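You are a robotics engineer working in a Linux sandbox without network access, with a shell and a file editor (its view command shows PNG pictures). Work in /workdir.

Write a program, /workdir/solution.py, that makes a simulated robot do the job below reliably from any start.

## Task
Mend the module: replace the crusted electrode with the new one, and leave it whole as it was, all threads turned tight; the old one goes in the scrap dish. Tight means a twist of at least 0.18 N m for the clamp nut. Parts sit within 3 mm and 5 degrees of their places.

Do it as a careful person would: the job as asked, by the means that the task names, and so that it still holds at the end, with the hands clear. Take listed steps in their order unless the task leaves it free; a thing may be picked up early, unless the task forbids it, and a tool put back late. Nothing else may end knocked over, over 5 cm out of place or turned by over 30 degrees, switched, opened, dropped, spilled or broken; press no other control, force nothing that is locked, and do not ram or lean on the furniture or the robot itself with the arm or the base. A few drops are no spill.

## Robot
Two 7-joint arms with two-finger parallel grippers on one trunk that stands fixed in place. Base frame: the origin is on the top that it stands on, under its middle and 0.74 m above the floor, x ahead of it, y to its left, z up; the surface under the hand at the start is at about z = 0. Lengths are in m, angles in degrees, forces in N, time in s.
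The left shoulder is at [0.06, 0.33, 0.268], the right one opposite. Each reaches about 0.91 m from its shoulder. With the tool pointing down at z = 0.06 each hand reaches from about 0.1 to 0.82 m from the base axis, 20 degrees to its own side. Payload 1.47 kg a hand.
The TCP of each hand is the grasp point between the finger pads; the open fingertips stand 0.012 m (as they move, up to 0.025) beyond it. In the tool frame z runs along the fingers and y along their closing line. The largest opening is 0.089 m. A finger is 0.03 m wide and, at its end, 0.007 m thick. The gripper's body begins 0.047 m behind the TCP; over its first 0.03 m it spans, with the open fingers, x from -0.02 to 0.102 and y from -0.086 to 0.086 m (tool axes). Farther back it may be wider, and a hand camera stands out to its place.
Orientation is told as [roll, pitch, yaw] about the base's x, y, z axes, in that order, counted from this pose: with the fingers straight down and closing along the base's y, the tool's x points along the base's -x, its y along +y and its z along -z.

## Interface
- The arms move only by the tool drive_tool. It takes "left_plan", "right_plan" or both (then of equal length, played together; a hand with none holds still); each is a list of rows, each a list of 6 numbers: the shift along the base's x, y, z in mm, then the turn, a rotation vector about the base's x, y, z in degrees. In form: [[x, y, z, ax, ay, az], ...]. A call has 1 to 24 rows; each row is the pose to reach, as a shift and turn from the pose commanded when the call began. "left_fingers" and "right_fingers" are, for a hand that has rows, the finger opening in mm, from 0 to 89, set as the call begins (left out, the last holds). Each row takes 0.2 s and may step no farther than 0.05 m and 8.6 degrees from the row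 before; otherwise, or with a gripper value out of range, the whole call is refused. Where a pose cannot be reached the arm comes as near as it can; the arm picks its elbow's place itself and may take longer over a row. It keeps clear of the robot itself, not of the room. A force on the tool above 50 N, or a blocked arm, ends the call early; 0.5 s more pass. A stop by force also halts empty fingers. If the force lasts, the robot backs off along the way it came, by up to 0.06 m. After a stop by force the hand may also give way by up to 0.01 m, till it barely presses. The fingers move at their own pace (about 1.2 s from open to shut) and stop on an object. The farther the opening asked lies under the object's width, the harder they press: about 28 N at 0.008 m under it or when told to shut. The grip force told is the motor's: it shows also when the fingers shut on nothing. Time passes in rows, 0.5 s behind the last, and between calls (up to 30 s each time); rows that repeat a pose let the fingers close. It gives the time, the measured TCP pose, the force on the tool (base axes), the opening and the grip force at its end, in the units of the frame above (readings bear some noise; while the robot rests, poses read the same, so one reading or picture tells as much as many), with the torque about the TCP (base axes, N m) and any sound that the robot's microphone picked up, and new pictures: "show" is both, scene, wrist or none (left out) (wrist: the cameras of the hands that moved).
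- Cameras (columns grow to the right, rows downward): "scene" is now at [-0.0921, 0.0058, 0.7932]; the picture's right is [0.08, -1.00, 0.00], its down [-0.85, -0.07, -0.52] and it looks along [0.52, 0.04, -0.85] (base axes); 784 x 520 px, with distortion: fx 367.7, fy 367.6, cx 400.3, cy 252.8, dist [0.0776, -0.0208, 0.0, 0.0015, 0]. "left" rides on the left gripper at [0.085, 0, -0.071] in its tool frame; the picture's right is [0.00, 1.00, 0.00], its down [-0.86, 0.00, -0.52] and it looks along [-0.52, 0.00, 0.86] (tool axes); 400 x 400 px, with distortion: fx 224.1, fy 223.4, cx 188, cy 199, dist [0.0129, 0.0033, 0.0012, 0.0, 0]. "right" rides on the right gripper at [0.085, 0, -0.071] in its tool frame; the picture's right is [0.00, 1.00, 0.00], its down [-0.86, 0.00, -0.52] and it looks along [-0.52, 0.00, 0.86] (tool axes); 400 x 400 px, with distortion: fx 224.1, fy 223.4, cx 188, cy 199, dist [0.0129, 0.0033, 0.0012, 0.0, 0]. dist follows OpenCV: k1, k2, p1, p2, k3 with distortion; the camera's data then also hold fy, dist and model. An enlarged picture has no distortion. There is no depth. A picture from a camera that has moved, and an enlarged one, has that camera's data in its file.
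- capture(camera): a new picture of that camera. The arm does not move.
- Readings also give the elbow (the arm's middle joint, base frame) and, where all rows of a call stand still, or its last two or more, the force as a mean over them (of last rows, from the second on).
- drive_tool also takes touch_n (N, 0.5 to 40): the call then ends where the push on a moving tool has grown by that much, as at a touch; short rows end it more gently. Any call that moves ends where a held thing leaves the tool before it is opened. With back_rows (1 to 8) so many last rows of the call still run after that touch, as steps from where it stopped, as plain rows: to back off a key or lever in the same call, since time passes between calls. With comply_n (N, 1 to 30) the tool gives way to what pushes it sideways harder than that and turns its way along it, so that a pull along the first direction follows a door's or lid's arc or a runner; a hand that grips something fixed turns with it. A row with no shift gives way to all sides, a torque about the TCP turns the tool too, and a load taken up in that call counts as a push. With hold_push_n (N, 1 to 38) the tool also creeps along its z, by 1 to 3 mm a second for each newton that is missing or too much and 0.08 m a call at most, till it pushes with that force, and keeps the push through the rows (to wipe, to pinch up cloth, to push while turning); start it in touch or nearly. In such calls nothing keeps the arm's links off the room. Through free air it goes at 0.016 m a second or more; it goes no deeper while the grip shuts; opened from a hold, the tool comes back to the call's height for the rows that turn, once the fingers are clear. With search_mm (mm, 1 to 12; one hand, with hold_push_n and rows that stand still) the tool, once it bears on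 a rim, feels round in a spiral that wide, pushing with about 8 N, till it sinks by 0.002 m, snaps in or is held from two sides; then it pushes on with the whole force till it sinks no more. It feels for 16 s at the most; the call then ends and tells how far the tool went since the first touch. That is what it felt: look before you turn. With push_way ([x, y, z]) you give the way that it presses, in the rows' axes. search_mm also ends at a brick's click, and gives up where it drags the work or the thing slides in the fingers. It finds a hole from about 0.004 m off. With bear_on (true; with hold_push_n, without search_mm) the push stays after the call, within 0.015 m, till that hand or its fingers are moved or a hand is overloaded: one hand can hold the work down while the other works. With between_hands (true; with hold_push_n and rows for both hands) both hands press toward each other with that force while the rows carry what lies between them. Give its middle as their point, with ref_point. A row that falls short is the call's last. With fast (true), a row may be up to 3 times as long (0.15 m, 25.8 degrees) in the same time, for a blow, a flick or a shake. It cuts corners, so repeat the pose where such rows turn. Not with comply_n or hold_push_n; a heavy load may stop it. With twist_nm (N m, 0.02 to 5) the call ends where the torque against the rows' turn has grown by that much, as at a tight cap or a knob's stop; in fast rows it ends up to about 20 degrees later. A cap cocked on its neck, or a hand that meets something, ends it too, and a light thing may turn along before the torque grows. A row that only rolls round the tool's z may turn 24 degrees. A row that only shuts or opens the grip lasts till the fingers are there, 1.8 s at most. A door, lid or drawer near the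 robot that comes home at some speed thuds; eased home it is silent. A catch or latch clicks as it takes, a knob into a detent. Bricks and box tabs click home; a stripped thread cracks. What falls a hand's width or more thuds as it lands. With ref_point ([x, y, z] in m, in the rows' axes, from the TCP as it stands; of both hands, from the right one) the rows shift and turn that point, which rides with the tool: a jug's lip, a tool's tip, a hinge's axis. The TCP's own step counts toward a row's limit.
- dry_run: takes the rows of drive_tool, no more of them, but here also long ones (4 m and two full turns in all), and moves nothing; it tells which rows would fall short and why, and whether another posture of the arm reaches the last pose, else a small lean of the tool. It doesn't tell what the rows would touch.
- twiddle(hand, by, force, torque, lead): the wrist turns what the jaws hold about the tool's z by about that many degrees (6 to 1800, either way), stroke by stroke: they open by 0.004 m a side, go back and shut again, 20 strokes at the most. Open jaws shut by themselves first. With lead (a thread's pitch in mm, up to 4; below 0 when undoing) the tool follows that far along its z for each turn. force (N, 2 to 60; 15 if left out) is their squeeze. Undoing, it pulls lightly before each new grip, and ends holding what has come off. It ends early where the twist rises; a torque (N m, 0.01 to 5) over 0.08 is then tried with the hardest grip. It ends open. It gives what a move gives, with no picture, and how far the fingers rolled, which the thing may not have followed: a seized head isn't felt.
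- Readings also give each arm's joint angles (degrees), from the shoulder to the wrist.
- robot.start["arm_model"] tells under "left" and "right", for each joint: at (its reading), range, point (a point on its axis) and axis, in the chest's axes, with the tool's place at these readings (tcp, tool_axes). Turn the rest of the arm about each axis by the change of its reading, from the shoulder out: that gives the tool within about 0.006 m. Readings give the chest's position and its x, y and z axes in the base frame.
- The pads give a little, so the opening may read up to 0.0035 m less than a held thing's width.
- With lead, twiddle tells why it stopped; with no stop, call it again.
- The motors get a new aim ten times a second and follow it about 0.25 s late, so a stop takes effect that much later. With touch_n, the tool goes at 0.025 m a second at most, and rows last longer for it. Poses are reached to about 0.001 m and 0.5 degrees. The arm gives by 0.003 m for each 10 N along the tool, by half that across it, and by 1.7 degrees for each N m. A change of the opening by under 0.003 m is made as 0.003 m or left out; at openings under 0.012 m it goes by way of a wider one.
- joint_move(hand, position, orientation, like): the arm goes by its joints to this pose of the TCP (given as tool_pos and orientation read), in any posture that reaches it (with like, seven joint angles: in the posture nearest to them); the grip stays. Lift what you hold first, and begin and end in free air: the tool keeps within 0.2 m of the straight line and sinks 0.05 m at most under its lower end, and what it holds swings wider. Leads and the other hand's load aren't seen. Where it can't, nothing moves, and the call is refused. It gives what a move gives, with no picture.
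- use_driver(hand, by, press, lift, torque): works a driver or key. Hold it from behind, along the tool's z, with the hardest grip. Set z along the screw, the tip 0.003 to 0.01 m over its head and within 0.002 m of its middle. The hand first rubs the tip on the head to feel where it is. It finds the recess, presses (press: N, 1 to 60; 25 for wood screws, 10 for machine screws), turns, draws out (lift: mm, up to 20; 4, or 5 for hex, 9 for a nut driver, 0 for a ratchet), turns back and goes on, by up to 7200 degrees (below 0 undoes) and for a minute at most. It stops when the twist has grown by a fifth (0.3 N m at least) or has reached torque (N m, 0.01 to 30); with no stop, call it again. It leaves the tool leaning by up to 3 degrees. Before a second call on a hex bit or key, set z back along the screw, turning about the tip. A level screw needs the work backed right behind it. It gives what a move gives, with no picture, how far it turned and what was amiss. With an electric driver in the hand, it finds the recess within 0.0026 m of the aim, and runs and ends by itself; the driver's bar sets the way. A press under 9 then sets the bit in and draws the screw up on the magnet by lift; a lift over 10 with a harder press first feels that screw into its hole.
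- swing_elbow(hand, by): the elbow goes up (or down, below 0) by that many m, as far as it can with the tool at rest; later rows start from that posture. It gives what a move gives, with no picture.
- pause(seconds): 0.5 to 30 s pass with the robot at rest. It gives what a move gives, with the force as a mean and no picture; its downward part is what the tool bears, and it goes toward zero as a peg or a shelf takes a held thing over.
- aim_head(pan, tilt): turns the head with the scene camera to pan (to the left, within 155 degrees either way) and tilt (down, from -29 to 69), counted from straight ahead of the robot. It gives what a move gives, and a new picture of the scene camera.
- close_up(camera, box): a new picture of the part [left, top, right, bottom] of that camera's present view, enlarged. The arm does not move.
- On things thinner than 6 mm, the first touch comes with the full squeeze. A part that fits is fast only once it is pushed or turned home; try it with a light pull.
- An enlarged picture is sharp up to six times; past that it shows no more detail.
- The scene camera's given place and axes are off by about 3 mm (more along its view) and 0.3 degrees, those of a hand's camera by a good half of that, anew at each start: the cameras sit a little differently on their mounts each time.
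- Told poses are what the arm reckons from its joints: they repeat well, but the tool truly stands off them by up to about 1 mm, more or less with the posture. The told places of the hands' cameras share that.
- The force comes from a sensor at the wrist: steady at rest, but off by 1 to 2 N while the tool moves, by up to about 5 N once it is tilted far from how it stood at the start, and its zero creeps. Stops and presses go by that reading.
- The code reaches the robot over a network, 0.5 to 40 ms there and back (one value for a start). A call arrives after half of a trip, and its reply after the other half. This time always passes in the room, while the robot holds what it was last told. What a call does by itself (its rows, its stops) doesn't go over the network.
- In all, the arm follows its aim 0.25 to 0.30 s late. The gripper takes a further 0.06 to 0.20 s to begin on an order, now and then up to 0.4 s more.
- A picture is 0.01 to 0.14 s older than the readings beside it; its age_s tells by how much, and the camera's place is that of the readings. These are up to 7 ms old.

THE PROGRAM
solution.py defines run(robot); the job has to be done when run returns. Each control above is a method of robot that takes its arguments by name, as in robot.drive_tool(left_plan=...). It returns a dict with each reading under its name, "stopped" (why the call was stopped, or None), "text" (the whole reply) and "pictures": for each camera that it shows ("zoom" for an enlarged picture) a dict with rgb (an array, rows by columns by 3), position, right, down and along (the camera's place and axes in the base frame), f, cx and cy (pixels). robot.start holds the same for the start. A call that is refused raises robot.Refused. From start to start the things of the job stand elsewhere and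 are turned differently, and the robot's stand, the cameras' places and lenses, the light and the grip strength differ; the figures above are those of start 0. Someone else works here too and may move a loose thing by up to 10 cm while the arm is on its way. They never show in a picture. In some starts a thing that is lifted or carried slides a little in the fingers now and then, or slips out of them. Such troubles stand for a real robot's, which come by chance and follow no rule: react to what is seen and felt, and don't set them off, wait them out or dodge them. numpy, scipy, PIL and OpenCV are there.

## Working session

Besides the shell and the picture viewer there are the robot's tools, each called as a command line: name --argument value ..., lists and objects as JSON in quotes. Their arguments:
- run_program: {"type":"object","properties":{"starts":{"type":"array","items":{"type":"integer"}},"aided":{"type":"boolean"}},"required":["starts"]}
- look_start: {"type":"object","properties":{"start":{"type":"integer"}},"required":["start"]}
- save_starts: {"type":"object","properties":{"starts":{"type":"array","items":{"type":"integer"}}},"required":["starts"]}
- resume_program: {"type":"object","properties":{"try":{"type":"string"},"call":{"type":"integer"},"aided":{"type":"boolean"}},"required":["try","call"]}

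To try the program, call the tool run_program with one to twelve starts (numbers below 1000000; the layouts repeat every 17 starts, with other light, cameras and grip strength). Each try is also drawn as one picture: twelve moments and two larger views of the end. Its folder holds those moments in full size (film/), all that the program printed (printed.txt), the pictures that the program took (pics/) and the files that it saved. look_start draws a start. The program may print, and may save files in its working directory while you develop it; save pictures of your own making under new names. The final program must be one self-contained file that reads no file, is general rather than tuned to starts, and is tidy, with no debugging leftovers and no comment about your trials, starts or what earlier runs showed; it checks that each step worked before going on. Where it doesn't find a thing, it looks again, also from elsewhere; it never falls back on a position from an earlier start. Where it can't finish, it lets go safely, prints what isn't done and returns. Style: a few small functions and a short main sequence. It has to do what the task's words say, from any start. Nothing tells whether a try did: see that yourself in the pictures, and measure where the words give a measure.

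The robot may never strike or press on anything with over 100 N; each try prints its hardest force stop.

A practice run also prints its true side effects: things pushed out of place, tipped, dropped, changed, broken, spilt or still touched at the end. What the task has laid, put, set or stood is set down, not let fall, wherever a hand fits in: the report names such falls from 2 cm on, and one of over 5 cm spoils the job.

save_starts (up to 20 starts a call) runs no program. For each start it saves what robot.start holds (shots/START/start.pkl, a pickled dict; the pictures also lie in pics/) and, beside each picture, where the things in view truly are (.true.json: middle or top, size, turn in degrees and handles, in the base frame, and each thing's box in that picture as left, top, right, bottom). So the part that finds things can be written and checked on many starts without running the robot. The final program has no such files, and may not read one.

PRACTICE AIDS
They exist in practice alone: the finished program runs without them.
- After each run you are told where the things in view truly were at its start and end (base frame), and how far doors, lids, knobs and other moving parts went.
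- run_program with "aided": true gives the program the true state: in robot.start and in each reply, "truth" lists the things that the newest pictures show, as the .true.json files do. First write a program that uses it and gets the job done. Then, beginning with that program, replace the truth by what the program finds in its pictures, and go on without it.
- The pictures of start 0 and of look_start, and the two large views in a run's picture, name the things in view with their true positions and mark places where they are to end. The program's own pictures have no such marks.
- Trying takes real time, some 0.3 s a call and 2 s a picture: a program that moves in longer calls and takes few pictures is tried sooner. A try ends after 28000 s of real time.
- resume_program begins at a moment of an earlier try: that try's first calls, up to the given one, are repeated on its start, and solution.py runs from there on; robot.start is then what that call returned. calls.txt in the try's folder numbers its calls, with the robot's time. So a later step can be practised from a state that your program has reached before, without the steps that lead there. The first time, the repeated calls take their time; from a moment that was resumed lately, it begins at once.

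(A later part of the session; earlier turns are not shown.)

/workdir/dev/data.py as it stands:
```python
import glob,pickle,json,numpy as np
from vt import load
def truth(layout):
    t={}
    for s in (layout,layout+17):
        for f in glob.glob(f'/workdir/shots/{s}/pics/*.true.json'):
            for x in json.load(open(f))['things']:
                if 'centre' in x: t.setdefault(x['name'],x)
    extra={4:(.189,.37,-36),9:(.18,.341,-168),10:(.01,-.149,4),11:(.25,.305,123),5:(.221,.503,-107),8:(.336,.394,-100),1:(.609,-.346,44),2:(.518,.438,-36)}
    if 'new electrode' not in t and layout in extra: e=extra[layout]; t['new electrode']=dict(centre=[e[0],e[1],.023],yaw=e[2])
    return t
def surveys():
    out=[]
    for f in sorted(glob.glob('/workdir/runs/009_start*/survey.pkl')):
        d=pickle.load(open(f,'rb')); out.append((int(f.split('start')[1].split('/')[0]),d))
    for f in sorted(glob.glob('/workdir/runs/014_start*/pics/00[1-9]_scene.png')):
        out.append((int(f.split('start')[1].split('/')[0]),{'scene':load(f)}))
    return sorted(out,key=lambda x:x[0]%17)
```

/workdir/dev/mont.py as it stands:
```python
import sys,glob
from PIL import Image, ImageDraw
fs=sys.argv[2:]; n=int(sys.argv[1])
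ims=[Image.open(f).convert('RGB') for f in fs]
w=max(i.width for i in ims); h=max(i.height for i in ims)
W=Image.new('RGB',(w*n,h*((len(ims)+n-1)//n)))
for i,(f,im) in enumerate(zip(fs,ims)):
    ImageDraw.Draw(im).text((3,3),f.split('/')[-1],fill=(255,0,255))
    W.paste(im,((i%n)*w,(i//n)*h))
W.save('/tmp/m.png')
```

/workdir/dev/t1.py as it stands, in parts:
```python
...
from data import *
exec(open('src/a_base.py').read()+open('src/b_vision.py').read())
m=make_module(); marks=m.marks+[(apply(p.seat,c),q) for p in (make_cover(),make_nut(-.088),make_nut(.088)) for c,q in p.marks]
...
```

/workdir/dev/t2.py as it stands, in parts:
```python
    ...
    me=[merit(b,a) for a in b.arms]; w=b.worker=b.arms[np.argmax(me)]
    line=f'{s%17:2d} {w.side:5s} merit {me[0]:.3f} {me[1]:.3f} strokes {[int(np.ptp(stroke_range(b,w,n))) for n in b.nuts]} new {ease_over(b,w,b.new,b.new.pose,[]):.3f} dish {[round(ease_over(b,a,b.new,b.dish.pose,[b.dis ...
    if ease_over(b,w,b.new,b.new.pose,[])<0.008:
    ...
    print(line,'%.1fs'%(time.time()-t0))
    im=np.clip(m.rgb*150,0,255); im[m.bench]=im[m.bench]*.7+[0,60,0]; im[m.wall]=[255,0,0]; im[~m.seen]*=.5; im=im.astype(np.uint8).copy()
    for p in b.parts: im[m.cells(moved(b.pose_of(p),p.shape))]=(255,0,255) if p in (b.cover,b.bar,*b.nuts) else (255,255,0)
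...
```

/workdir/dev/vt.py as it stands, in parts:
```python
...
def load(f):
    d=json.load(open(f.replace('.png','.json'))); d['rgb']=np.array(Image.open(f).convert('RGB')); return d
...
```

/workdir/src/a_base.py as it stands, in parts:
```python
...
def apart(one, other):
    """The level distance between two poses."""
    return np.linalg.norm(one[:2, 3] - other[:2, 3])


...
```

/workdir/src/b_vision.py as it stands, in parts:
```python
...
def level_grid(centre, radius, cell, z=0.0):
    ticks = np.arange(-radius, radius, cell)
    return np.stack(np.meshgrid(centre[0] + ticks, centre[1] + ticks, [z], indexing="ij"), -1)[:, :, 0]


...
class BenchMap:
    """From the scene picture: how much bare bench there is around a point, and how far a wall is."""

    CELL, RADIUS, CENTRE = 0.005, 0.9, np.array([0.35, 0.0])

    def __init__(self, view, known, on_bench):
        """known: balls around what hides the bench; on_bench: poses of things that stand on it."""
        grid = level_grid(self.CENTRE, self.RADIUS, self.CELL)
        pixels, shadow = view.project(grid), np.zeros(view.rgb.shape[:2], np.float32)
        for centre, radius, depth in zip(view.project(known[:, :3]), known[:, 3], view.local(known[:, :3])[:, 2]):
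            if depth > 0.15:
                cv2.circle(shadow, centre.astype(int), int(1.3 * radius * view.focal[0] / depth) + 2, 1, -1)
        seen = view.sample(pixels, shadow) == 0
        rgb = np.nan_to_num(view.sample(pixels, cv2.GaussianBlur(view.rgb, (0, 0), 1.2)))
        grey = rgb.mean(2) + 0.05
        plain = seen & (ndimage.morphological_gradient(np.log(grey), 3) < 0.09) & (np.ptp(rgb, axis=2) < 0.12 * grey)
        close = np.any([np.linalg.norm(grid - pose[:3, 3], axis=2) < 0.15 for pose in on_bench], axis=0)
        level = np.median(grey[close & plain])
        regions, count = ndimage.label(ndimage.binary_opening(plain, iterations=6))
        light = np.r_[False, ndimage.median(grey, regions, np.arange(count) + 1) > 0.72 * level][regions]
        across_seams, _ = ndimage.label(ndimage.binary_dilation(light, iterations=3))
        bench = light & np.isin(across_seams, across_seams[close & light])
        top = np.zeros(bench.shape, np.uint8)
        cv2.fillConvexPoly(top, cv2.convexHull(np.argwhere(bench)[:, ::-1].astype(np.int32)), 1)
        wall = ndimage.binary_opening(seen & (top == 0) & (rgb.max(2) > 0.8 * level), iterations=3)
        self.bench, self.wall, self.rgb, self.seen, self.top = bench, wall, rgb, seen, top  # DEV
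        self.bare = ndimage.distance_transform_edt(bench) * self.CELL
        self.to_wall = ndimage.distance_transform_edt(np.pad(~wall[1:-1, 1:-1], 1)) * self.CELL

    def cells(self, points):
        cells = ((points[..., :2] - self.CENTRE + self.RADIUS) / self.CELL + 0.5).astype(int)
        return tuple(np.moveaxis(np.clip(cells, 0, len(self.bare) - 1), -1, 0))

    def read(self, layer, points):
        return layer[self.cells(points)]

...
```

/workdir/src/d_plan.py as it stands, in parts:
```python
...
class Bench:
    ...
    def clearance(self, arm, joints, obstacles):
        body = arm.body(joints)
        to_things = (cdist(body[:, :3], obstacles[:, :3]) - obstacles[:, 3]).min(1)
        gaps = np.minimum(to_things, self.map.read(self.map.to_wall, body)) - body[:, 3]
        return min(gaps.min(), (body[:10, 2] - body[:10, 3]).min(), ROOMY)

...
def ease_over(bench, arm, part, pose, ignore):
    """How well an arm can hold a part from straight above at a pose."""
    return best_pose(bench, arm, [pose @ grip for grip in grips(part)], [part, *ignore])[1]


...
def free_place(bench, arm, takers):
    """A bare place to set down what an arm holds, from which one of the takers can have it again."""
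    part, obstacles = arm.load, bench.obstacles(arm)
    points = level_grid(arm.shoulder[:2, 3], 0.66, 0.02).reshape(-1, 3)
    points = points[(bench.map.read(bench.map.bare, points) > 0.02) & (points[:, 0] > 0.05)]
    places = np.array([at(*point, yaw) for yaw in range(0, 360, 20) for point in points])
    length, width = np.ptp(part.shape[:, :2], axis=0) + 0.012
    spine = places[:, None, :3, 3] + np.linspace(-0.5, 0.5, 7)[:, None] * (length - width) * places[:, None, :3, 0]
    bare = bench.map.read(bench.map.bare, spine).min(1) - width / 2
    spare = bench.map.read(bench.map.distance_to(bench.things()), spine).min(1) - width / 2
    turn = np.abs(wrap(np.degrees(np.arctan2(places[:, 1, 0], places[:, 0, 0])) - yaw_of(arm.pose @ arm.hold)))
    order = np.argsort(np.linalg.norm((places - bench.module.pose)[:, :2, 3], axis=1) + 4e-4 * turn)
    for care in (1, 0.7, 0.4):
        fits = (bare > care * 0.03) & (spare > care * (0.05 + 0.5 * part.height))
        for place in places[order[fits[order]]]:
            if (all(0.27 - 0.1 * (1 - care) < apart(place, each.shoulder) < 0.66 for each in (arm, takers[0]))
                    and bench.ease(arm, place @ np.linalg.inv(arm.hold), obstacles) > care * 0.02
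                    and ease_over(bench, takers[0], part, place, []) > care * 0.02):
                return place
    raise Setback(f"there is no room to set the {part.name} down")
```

```bash
cd /workdir; python3 - <<'E'
s=open('src/b_vision.py').read()
a=s.index('        across_seams, _'); b=s.index('    def cells(self, points):')
s=s[:a]+'''        across_seams, _ = ndimage.label(ndimage.distance_transform_edt(~light) < 3.7)
        bench = light & np.isin(across_seams, across_seams[close & light])
        self.bench, self.rgb, self.seen = bench, rgb, seen  # DEV
        self.bare = ndimage.distance_transform_edt(bench) * self.CELL
        top = np.r_[grid[bench], known[known[:, 2] < 0.05, :3]][:, :2].astype(np.float32)
        corners = cv2.approxPolyDP(cv2.convexHull(top), 0.012, True)[:, 0]
        self.walls = [[-1, 0, 0.26]]  # outward normal and distance; what lies behind the robot is not seen
        for start, end in zip(corners, np.roll(corners, -1, 0)):
            length = np.linalg.norm(end - start)
            outward = (end - start)[::-1] * [1, -1] / length
            beyond = self.cells(np.linspace(start, end, 40)[:, None] + np.linspace(0.04, 0.2, 8)[:, None] * outward)
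            shades = rgb[beyond][seen[beyond]].max(1)
            if length > 0.3 and len(shades) > 60 and np.percentile(shades, 35) > 0.72 * level:
                self.walls.append([*outward, outward @ start + 0.02])

    def to_wall(self, points):
        walls = np.array(self.walls)
        return (walls[:, 2] - points[:, :2] @ walls[:, :2].T).min(1)

'''+s[b:]
s=s.replace('"""From the scene picture: how much bare bench there is around a point, and how far a wall is."""','"""From the scene picture: how much bare bench there is around a point, and where walls rise from it."""')
open('src/b_vision.py','w').write(s)
s=open('src/d_plan.py').read()
s=s.replace("self.map.read(self.map.to_wall, body)","self.map.to_wall(body)")
s=s.replace("0.27 - 0.1 * (1 - care) < apart(place, each.shoulder) < 0.66","0.22 + 0.13 * care < apart(place, each.shoulder) < 0.65")
open('src/d_plan.py','w').write(s)
s=open('dev/t2.py').read()
s=s.replace("im[m.wall]=[255,0,0];","G=level_grid(m.CENTRE,m.RADIUS,m.CELL); wl=m.to_wall(G.reshape(-1,3)).reshape(G.shape[:2])<0; im[wl]=im[wl]*.6+[100,0,0];")
s=s.replace("{[round(ease_over(b,a,b.new,b.dish.pose,[b.dish]),3)","{[round(float(ease_over(b,a,b.new,b.dish.pose,[b.dish])),3)")
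open('dev/t2.py','w').write(s)
E
time python3 dev/t2.py
```

```text
16 left  merit 0.051 0.043 strokes [320, 320] new 0.014 dish [0.03, -1.0] 0.8s
15 left  merit 0.051 -1.000 strokes [320, 320] new 0.030 dish [0.03, 0.003] 1.1s
14 left  merit 0.047 -0.996 strokes [320, 320] new -1.000 dish [0.03, 0.03] lean left -1.000 0 lean right 0.030 50 1.5s
13 left  merit 0.047 0.047 strokes [320, 320] new -1.000 dish [0.028, 0.03] lean left 0.030 35 lean right -1.000 0 1.4s
12 right merit -0.030 0.032 strokes [320, 320] new 0.030 dish [0.009, 0.03] 1.1s
11 left  merit 0.047 0.047 strokes [320, 320] new -1.000 dish [0.03, -1.0] lean left 0.030 35 lean right 0.030 0 1.2s
10 left  merit 0.043 0.043 strokes [320, 320] new -0.054 dish [0.03, -1.0] lean left 0.030 50 lean right 0.020 50 0.9s
 9 left  merit 0.045 0.027 strokes [320, 320] new -1.000 dish [0.03, 0.008] lean left 0.005 35 lean right 0.008 20 1.1s
 8 right merit 0.041 0.044 strokes [320, 320] new -1.000 dish [0.03, 0.03] lean left 0.030 20 lean right 0.030 20 1.3s
 7 left  merit 0.051 0.047 strokes [320, 320] new 0.030 dish [0.023, 0.03] 1.1s
 6 left  merit 0.051 -0.003 strokes [320, 320] new 0.026 dish [0.03, 0.029] 0.8s
 5 left  merit 0.051 -0.996 strokes [320, 320] new 0.011 dish [0.013, 0.03] 1.1s
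 4 left  merit 0.042 0.039 strokes [320, 200] new -1.000 dish [0.03, -1.0] lean left 0.030 35 lean right 0.030 35 1.3s
 3 right merit 0.030 0.047 strokes [320, 320] new -1.000 dish [0.03, 0.03] lean left 0.030 20 lean right 0.007 35 1.3s
 2 left  merit 0.038 -0.996 strokes [320, 320] new 0.001 dish [0.021, 0.03] lean left 0.024 50 lean right -1.000 0 1.7s
 1 right merit -0.996 0.051 strokes [320, 320] new 0.023 dish [0.03, 0.03] 1.1s
 0 left  merit 0.051 0.047 strokes [320, 320] new 0.025 dish [0.03, 0.03] 0.9s
real	0m20.530s
user	0m22.320s
sys	0m0.124s
```

View /tmp/m.png

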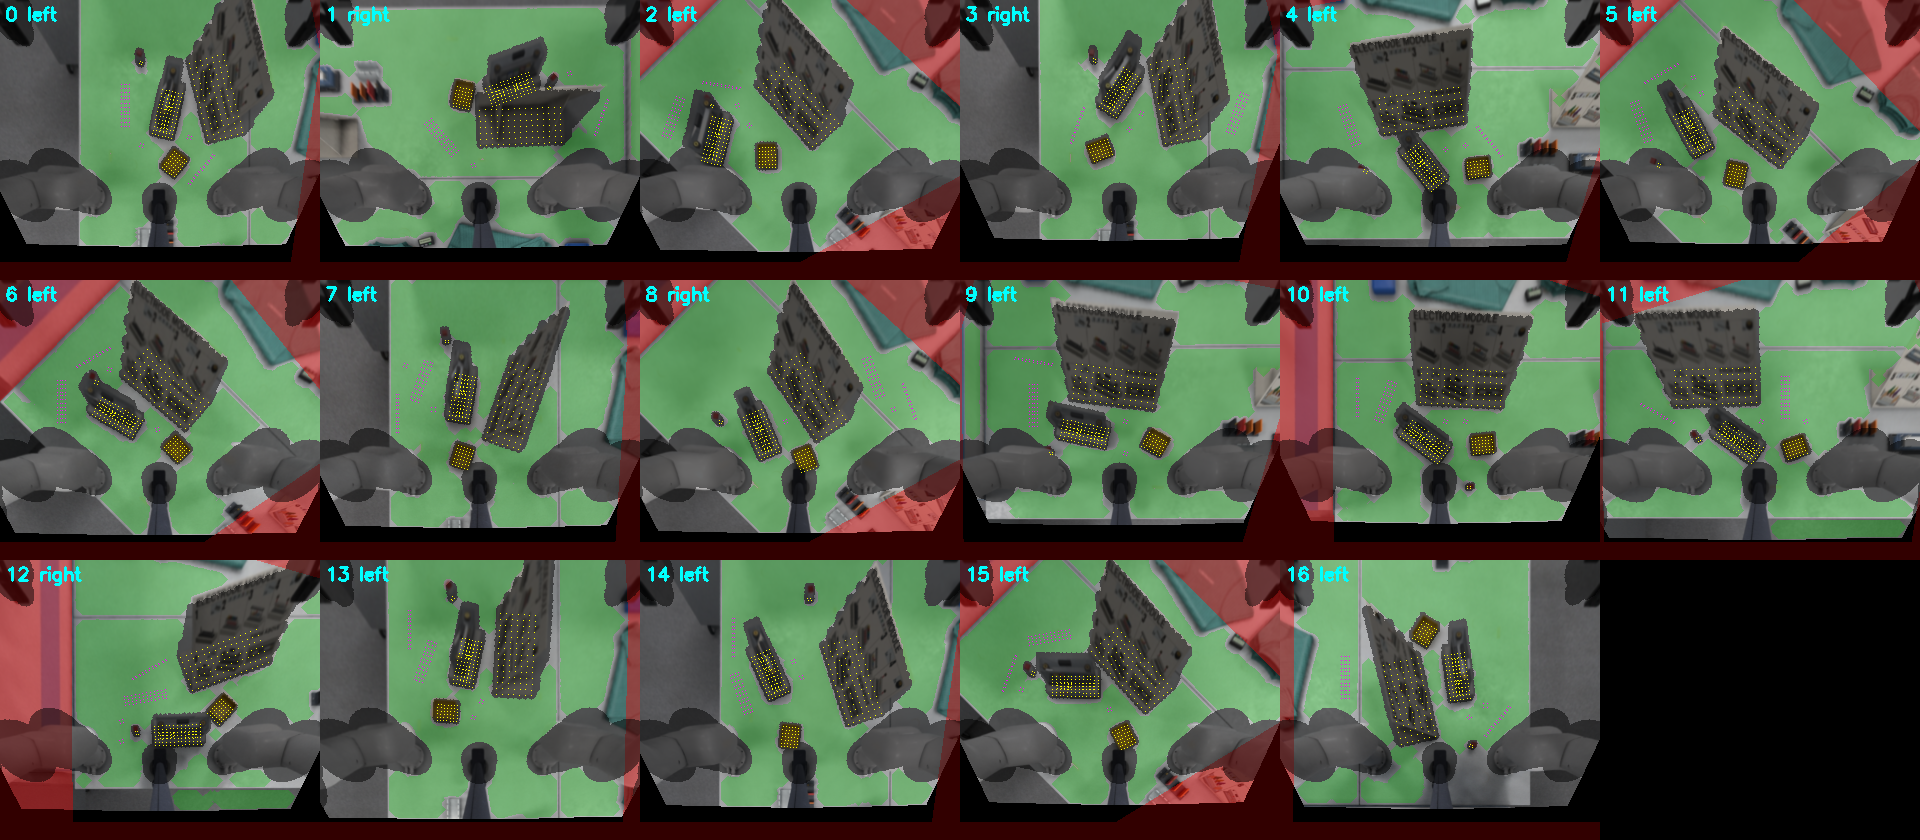

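```bash
cd /workdir; ls runs/003_start0/pics runs/004_start0/pics runs/005_start0/pics runs/006_start0/pics runs/010_start0/pics runs/011_start0/pics| grep -v json | tr '\n' ' '; echo; python3 - <<'E'
import json
d=json.load(open('/workdir/shots/0/pics/000_scene.true.json'))
for t in d['things']: print(t)
E
```

```text
runs/003_start0/pics: 000_left.png 000_right.png 000_scene.png 004_left.png 007_left.png 010_left.png 012_left.png 016_left.png 017_scene.png 024_left.png 026_left.png 029_left.png 030_zoom.png  runs/004_start0/pics: 030_left.png 035_zoom.png 037_zoom.png 040_zoom.png 043_zoom.png 046_zoom.png 049_zoom.png 052_zoom.png 055_zoom.png  runs/005_start0/pics: 058_zoom.png 101_zoom.png  runs/006_start0/pics: 103_zoom.png 113_left.png 115_left.png 118_left.png 119_zoom.png 120_zoom.png 122_left.png 129_left.png 131_left.png 133_left.png 134_zoom.png 135_zoom.png 137_left.png 138_zoom.png 140_zoom.png 147_zoom.png 149_left.png 155_left.png 158_left.png 159_zoom.png 163_left.png 164_zoom.png  runs/010_start0/pics: 104_zoom.png  runs/011_start0/pics: 104_zoom.png 
{'name': 'electrode module', 'centre': [0.478, -0.039, 0.061], 'size': [0.24, 0.11, 0.122], 'yaw': 167.0, 'tilt': 0, 'foot_top_z': [0.0, 0.122], 'box': [401, 178, 467, 267]}
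{'name': 'sodium electrode', 'centre': [0.533, -0.051, 0.076], 'size': [0.022, 0.026, 0.046], 'yaw': 167.0, 'tilt': 0, 'foot_top_z': [0.053, 0.099], 'box': [446, 183, 450, 197]}
{'name': 'new electrode', 'centre': [0.732, 0.093, 0.023], 'size': [0.022, 0.026, 0.046], 'yaw': -27.0, 'tilt': 0, 'foot_top_z': [0.0, 0.046], 'box': [387, 138, 399, 157]}
{'name': 'chloride electrode', 'centre': [0.478, -0.039, 0.076], 'size': [0.022, 0.026, 0.046], 'yaw': 167.0, 'tilt': 0, 'foot_top_z': [0.053, 0.099], 'box': [431, 199, 444, 213]}
{'name': 'calcium electrode', 'centre': [0.451, -0.033, 0.076], 'size': [0.022, 0.026, 0.046], 'yaw': 167.0, 'tilt': 0, 'foot_top_z': [0.053, 0.099], 'box': [428, 206, 441, 223]}
{'name': 'reference electrode', 'centre': [0.424, -0.027, 0.076], 'size': [0.022, 0.026, 0.046], 'yaw': 167.0, 'tilt': 0, 'foot_top_z': [0.053, 0.099], 'box': [426, 215, 438, 232]}
{'name': 'clamp bar', 'centre': [0.478, -0.039, 0.105], 'size': [0.2, 0.02, 0.012], 'yaw': 167.0, 'tilt': 0, 'foot_top_z': [0.099, 0.111], 'box': [422, 173, 451, 235]}
{'name': 'clamp nut', 'centre': [0.564, -0.058, 0.119], 'size': [0.028, 0.028, 0.016], 'yaw': 167.0, 'tilt': 0, 'foot_top_z': [0.111, 0.127], 'box': [442, 164, 453, 174]}
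{'name': 'clamp nut', 'centre': [0.392, -0.02, 0.119], 'size': [0.028, 0.028, 0.016], 'yaw': 167.0, 'tilt': 0, 'foot_top_z': [0.111, 0.127], 'box': [422, 218, 435, 231]}
{'name': 'electrode cover', 'centre': [0.478, -0.039, 0.1], 'size': [0.22, 0.056, 0.11], 'yaw': 167.0, 'tilt': 0, 'foot_top_z': [0.045, 0.155], 'box': [413, 156, 461, 253]}
{'name': 'crusted electrode', 'centre': [0.506, -0.045, 0.076], 'size': [0.022, 0.026, 0.046], 'yaw': 167.0, 'tilt': 0, 'foot_top_z': [0.053, 0.099]}
{'name': 'dish', 'top': [0.226, -0.074, 0.004], 'size': [0.104, 0.084], 'yaw': 142.0}
{'name': 'module leaflet', 'centre': [0.558, -0.283, 0.133], 'size': [0.42, 0.193, 0.265], 'yaw': -166.0, 'tilt': 0, 'foot_top_z': [0.0, 0.265], 'box': [471, 61, 643, 281]}
{'name': 'scrap dish', 'centre': [0.226, -0.074, 0.013], 'size': [0.11, 0.09, 0.025], 'yaw': 142.0, 'tilt': 0, 'foot_top_z': [0.0, 0.025], 'box': [417, 285, 477, 345]}
```

```bash
cd /workdir; python3 dev/mont.py 5 runs/006_start0/pics/*.png | head; python3 - <<'E'
from PIL import Image
im=Image.open('/tmp/m.png'); print(im.size); im.thumbnail((1900,1900)); im.save('/tmp/m.png')
E
```

```text
(2000, 2000)
```

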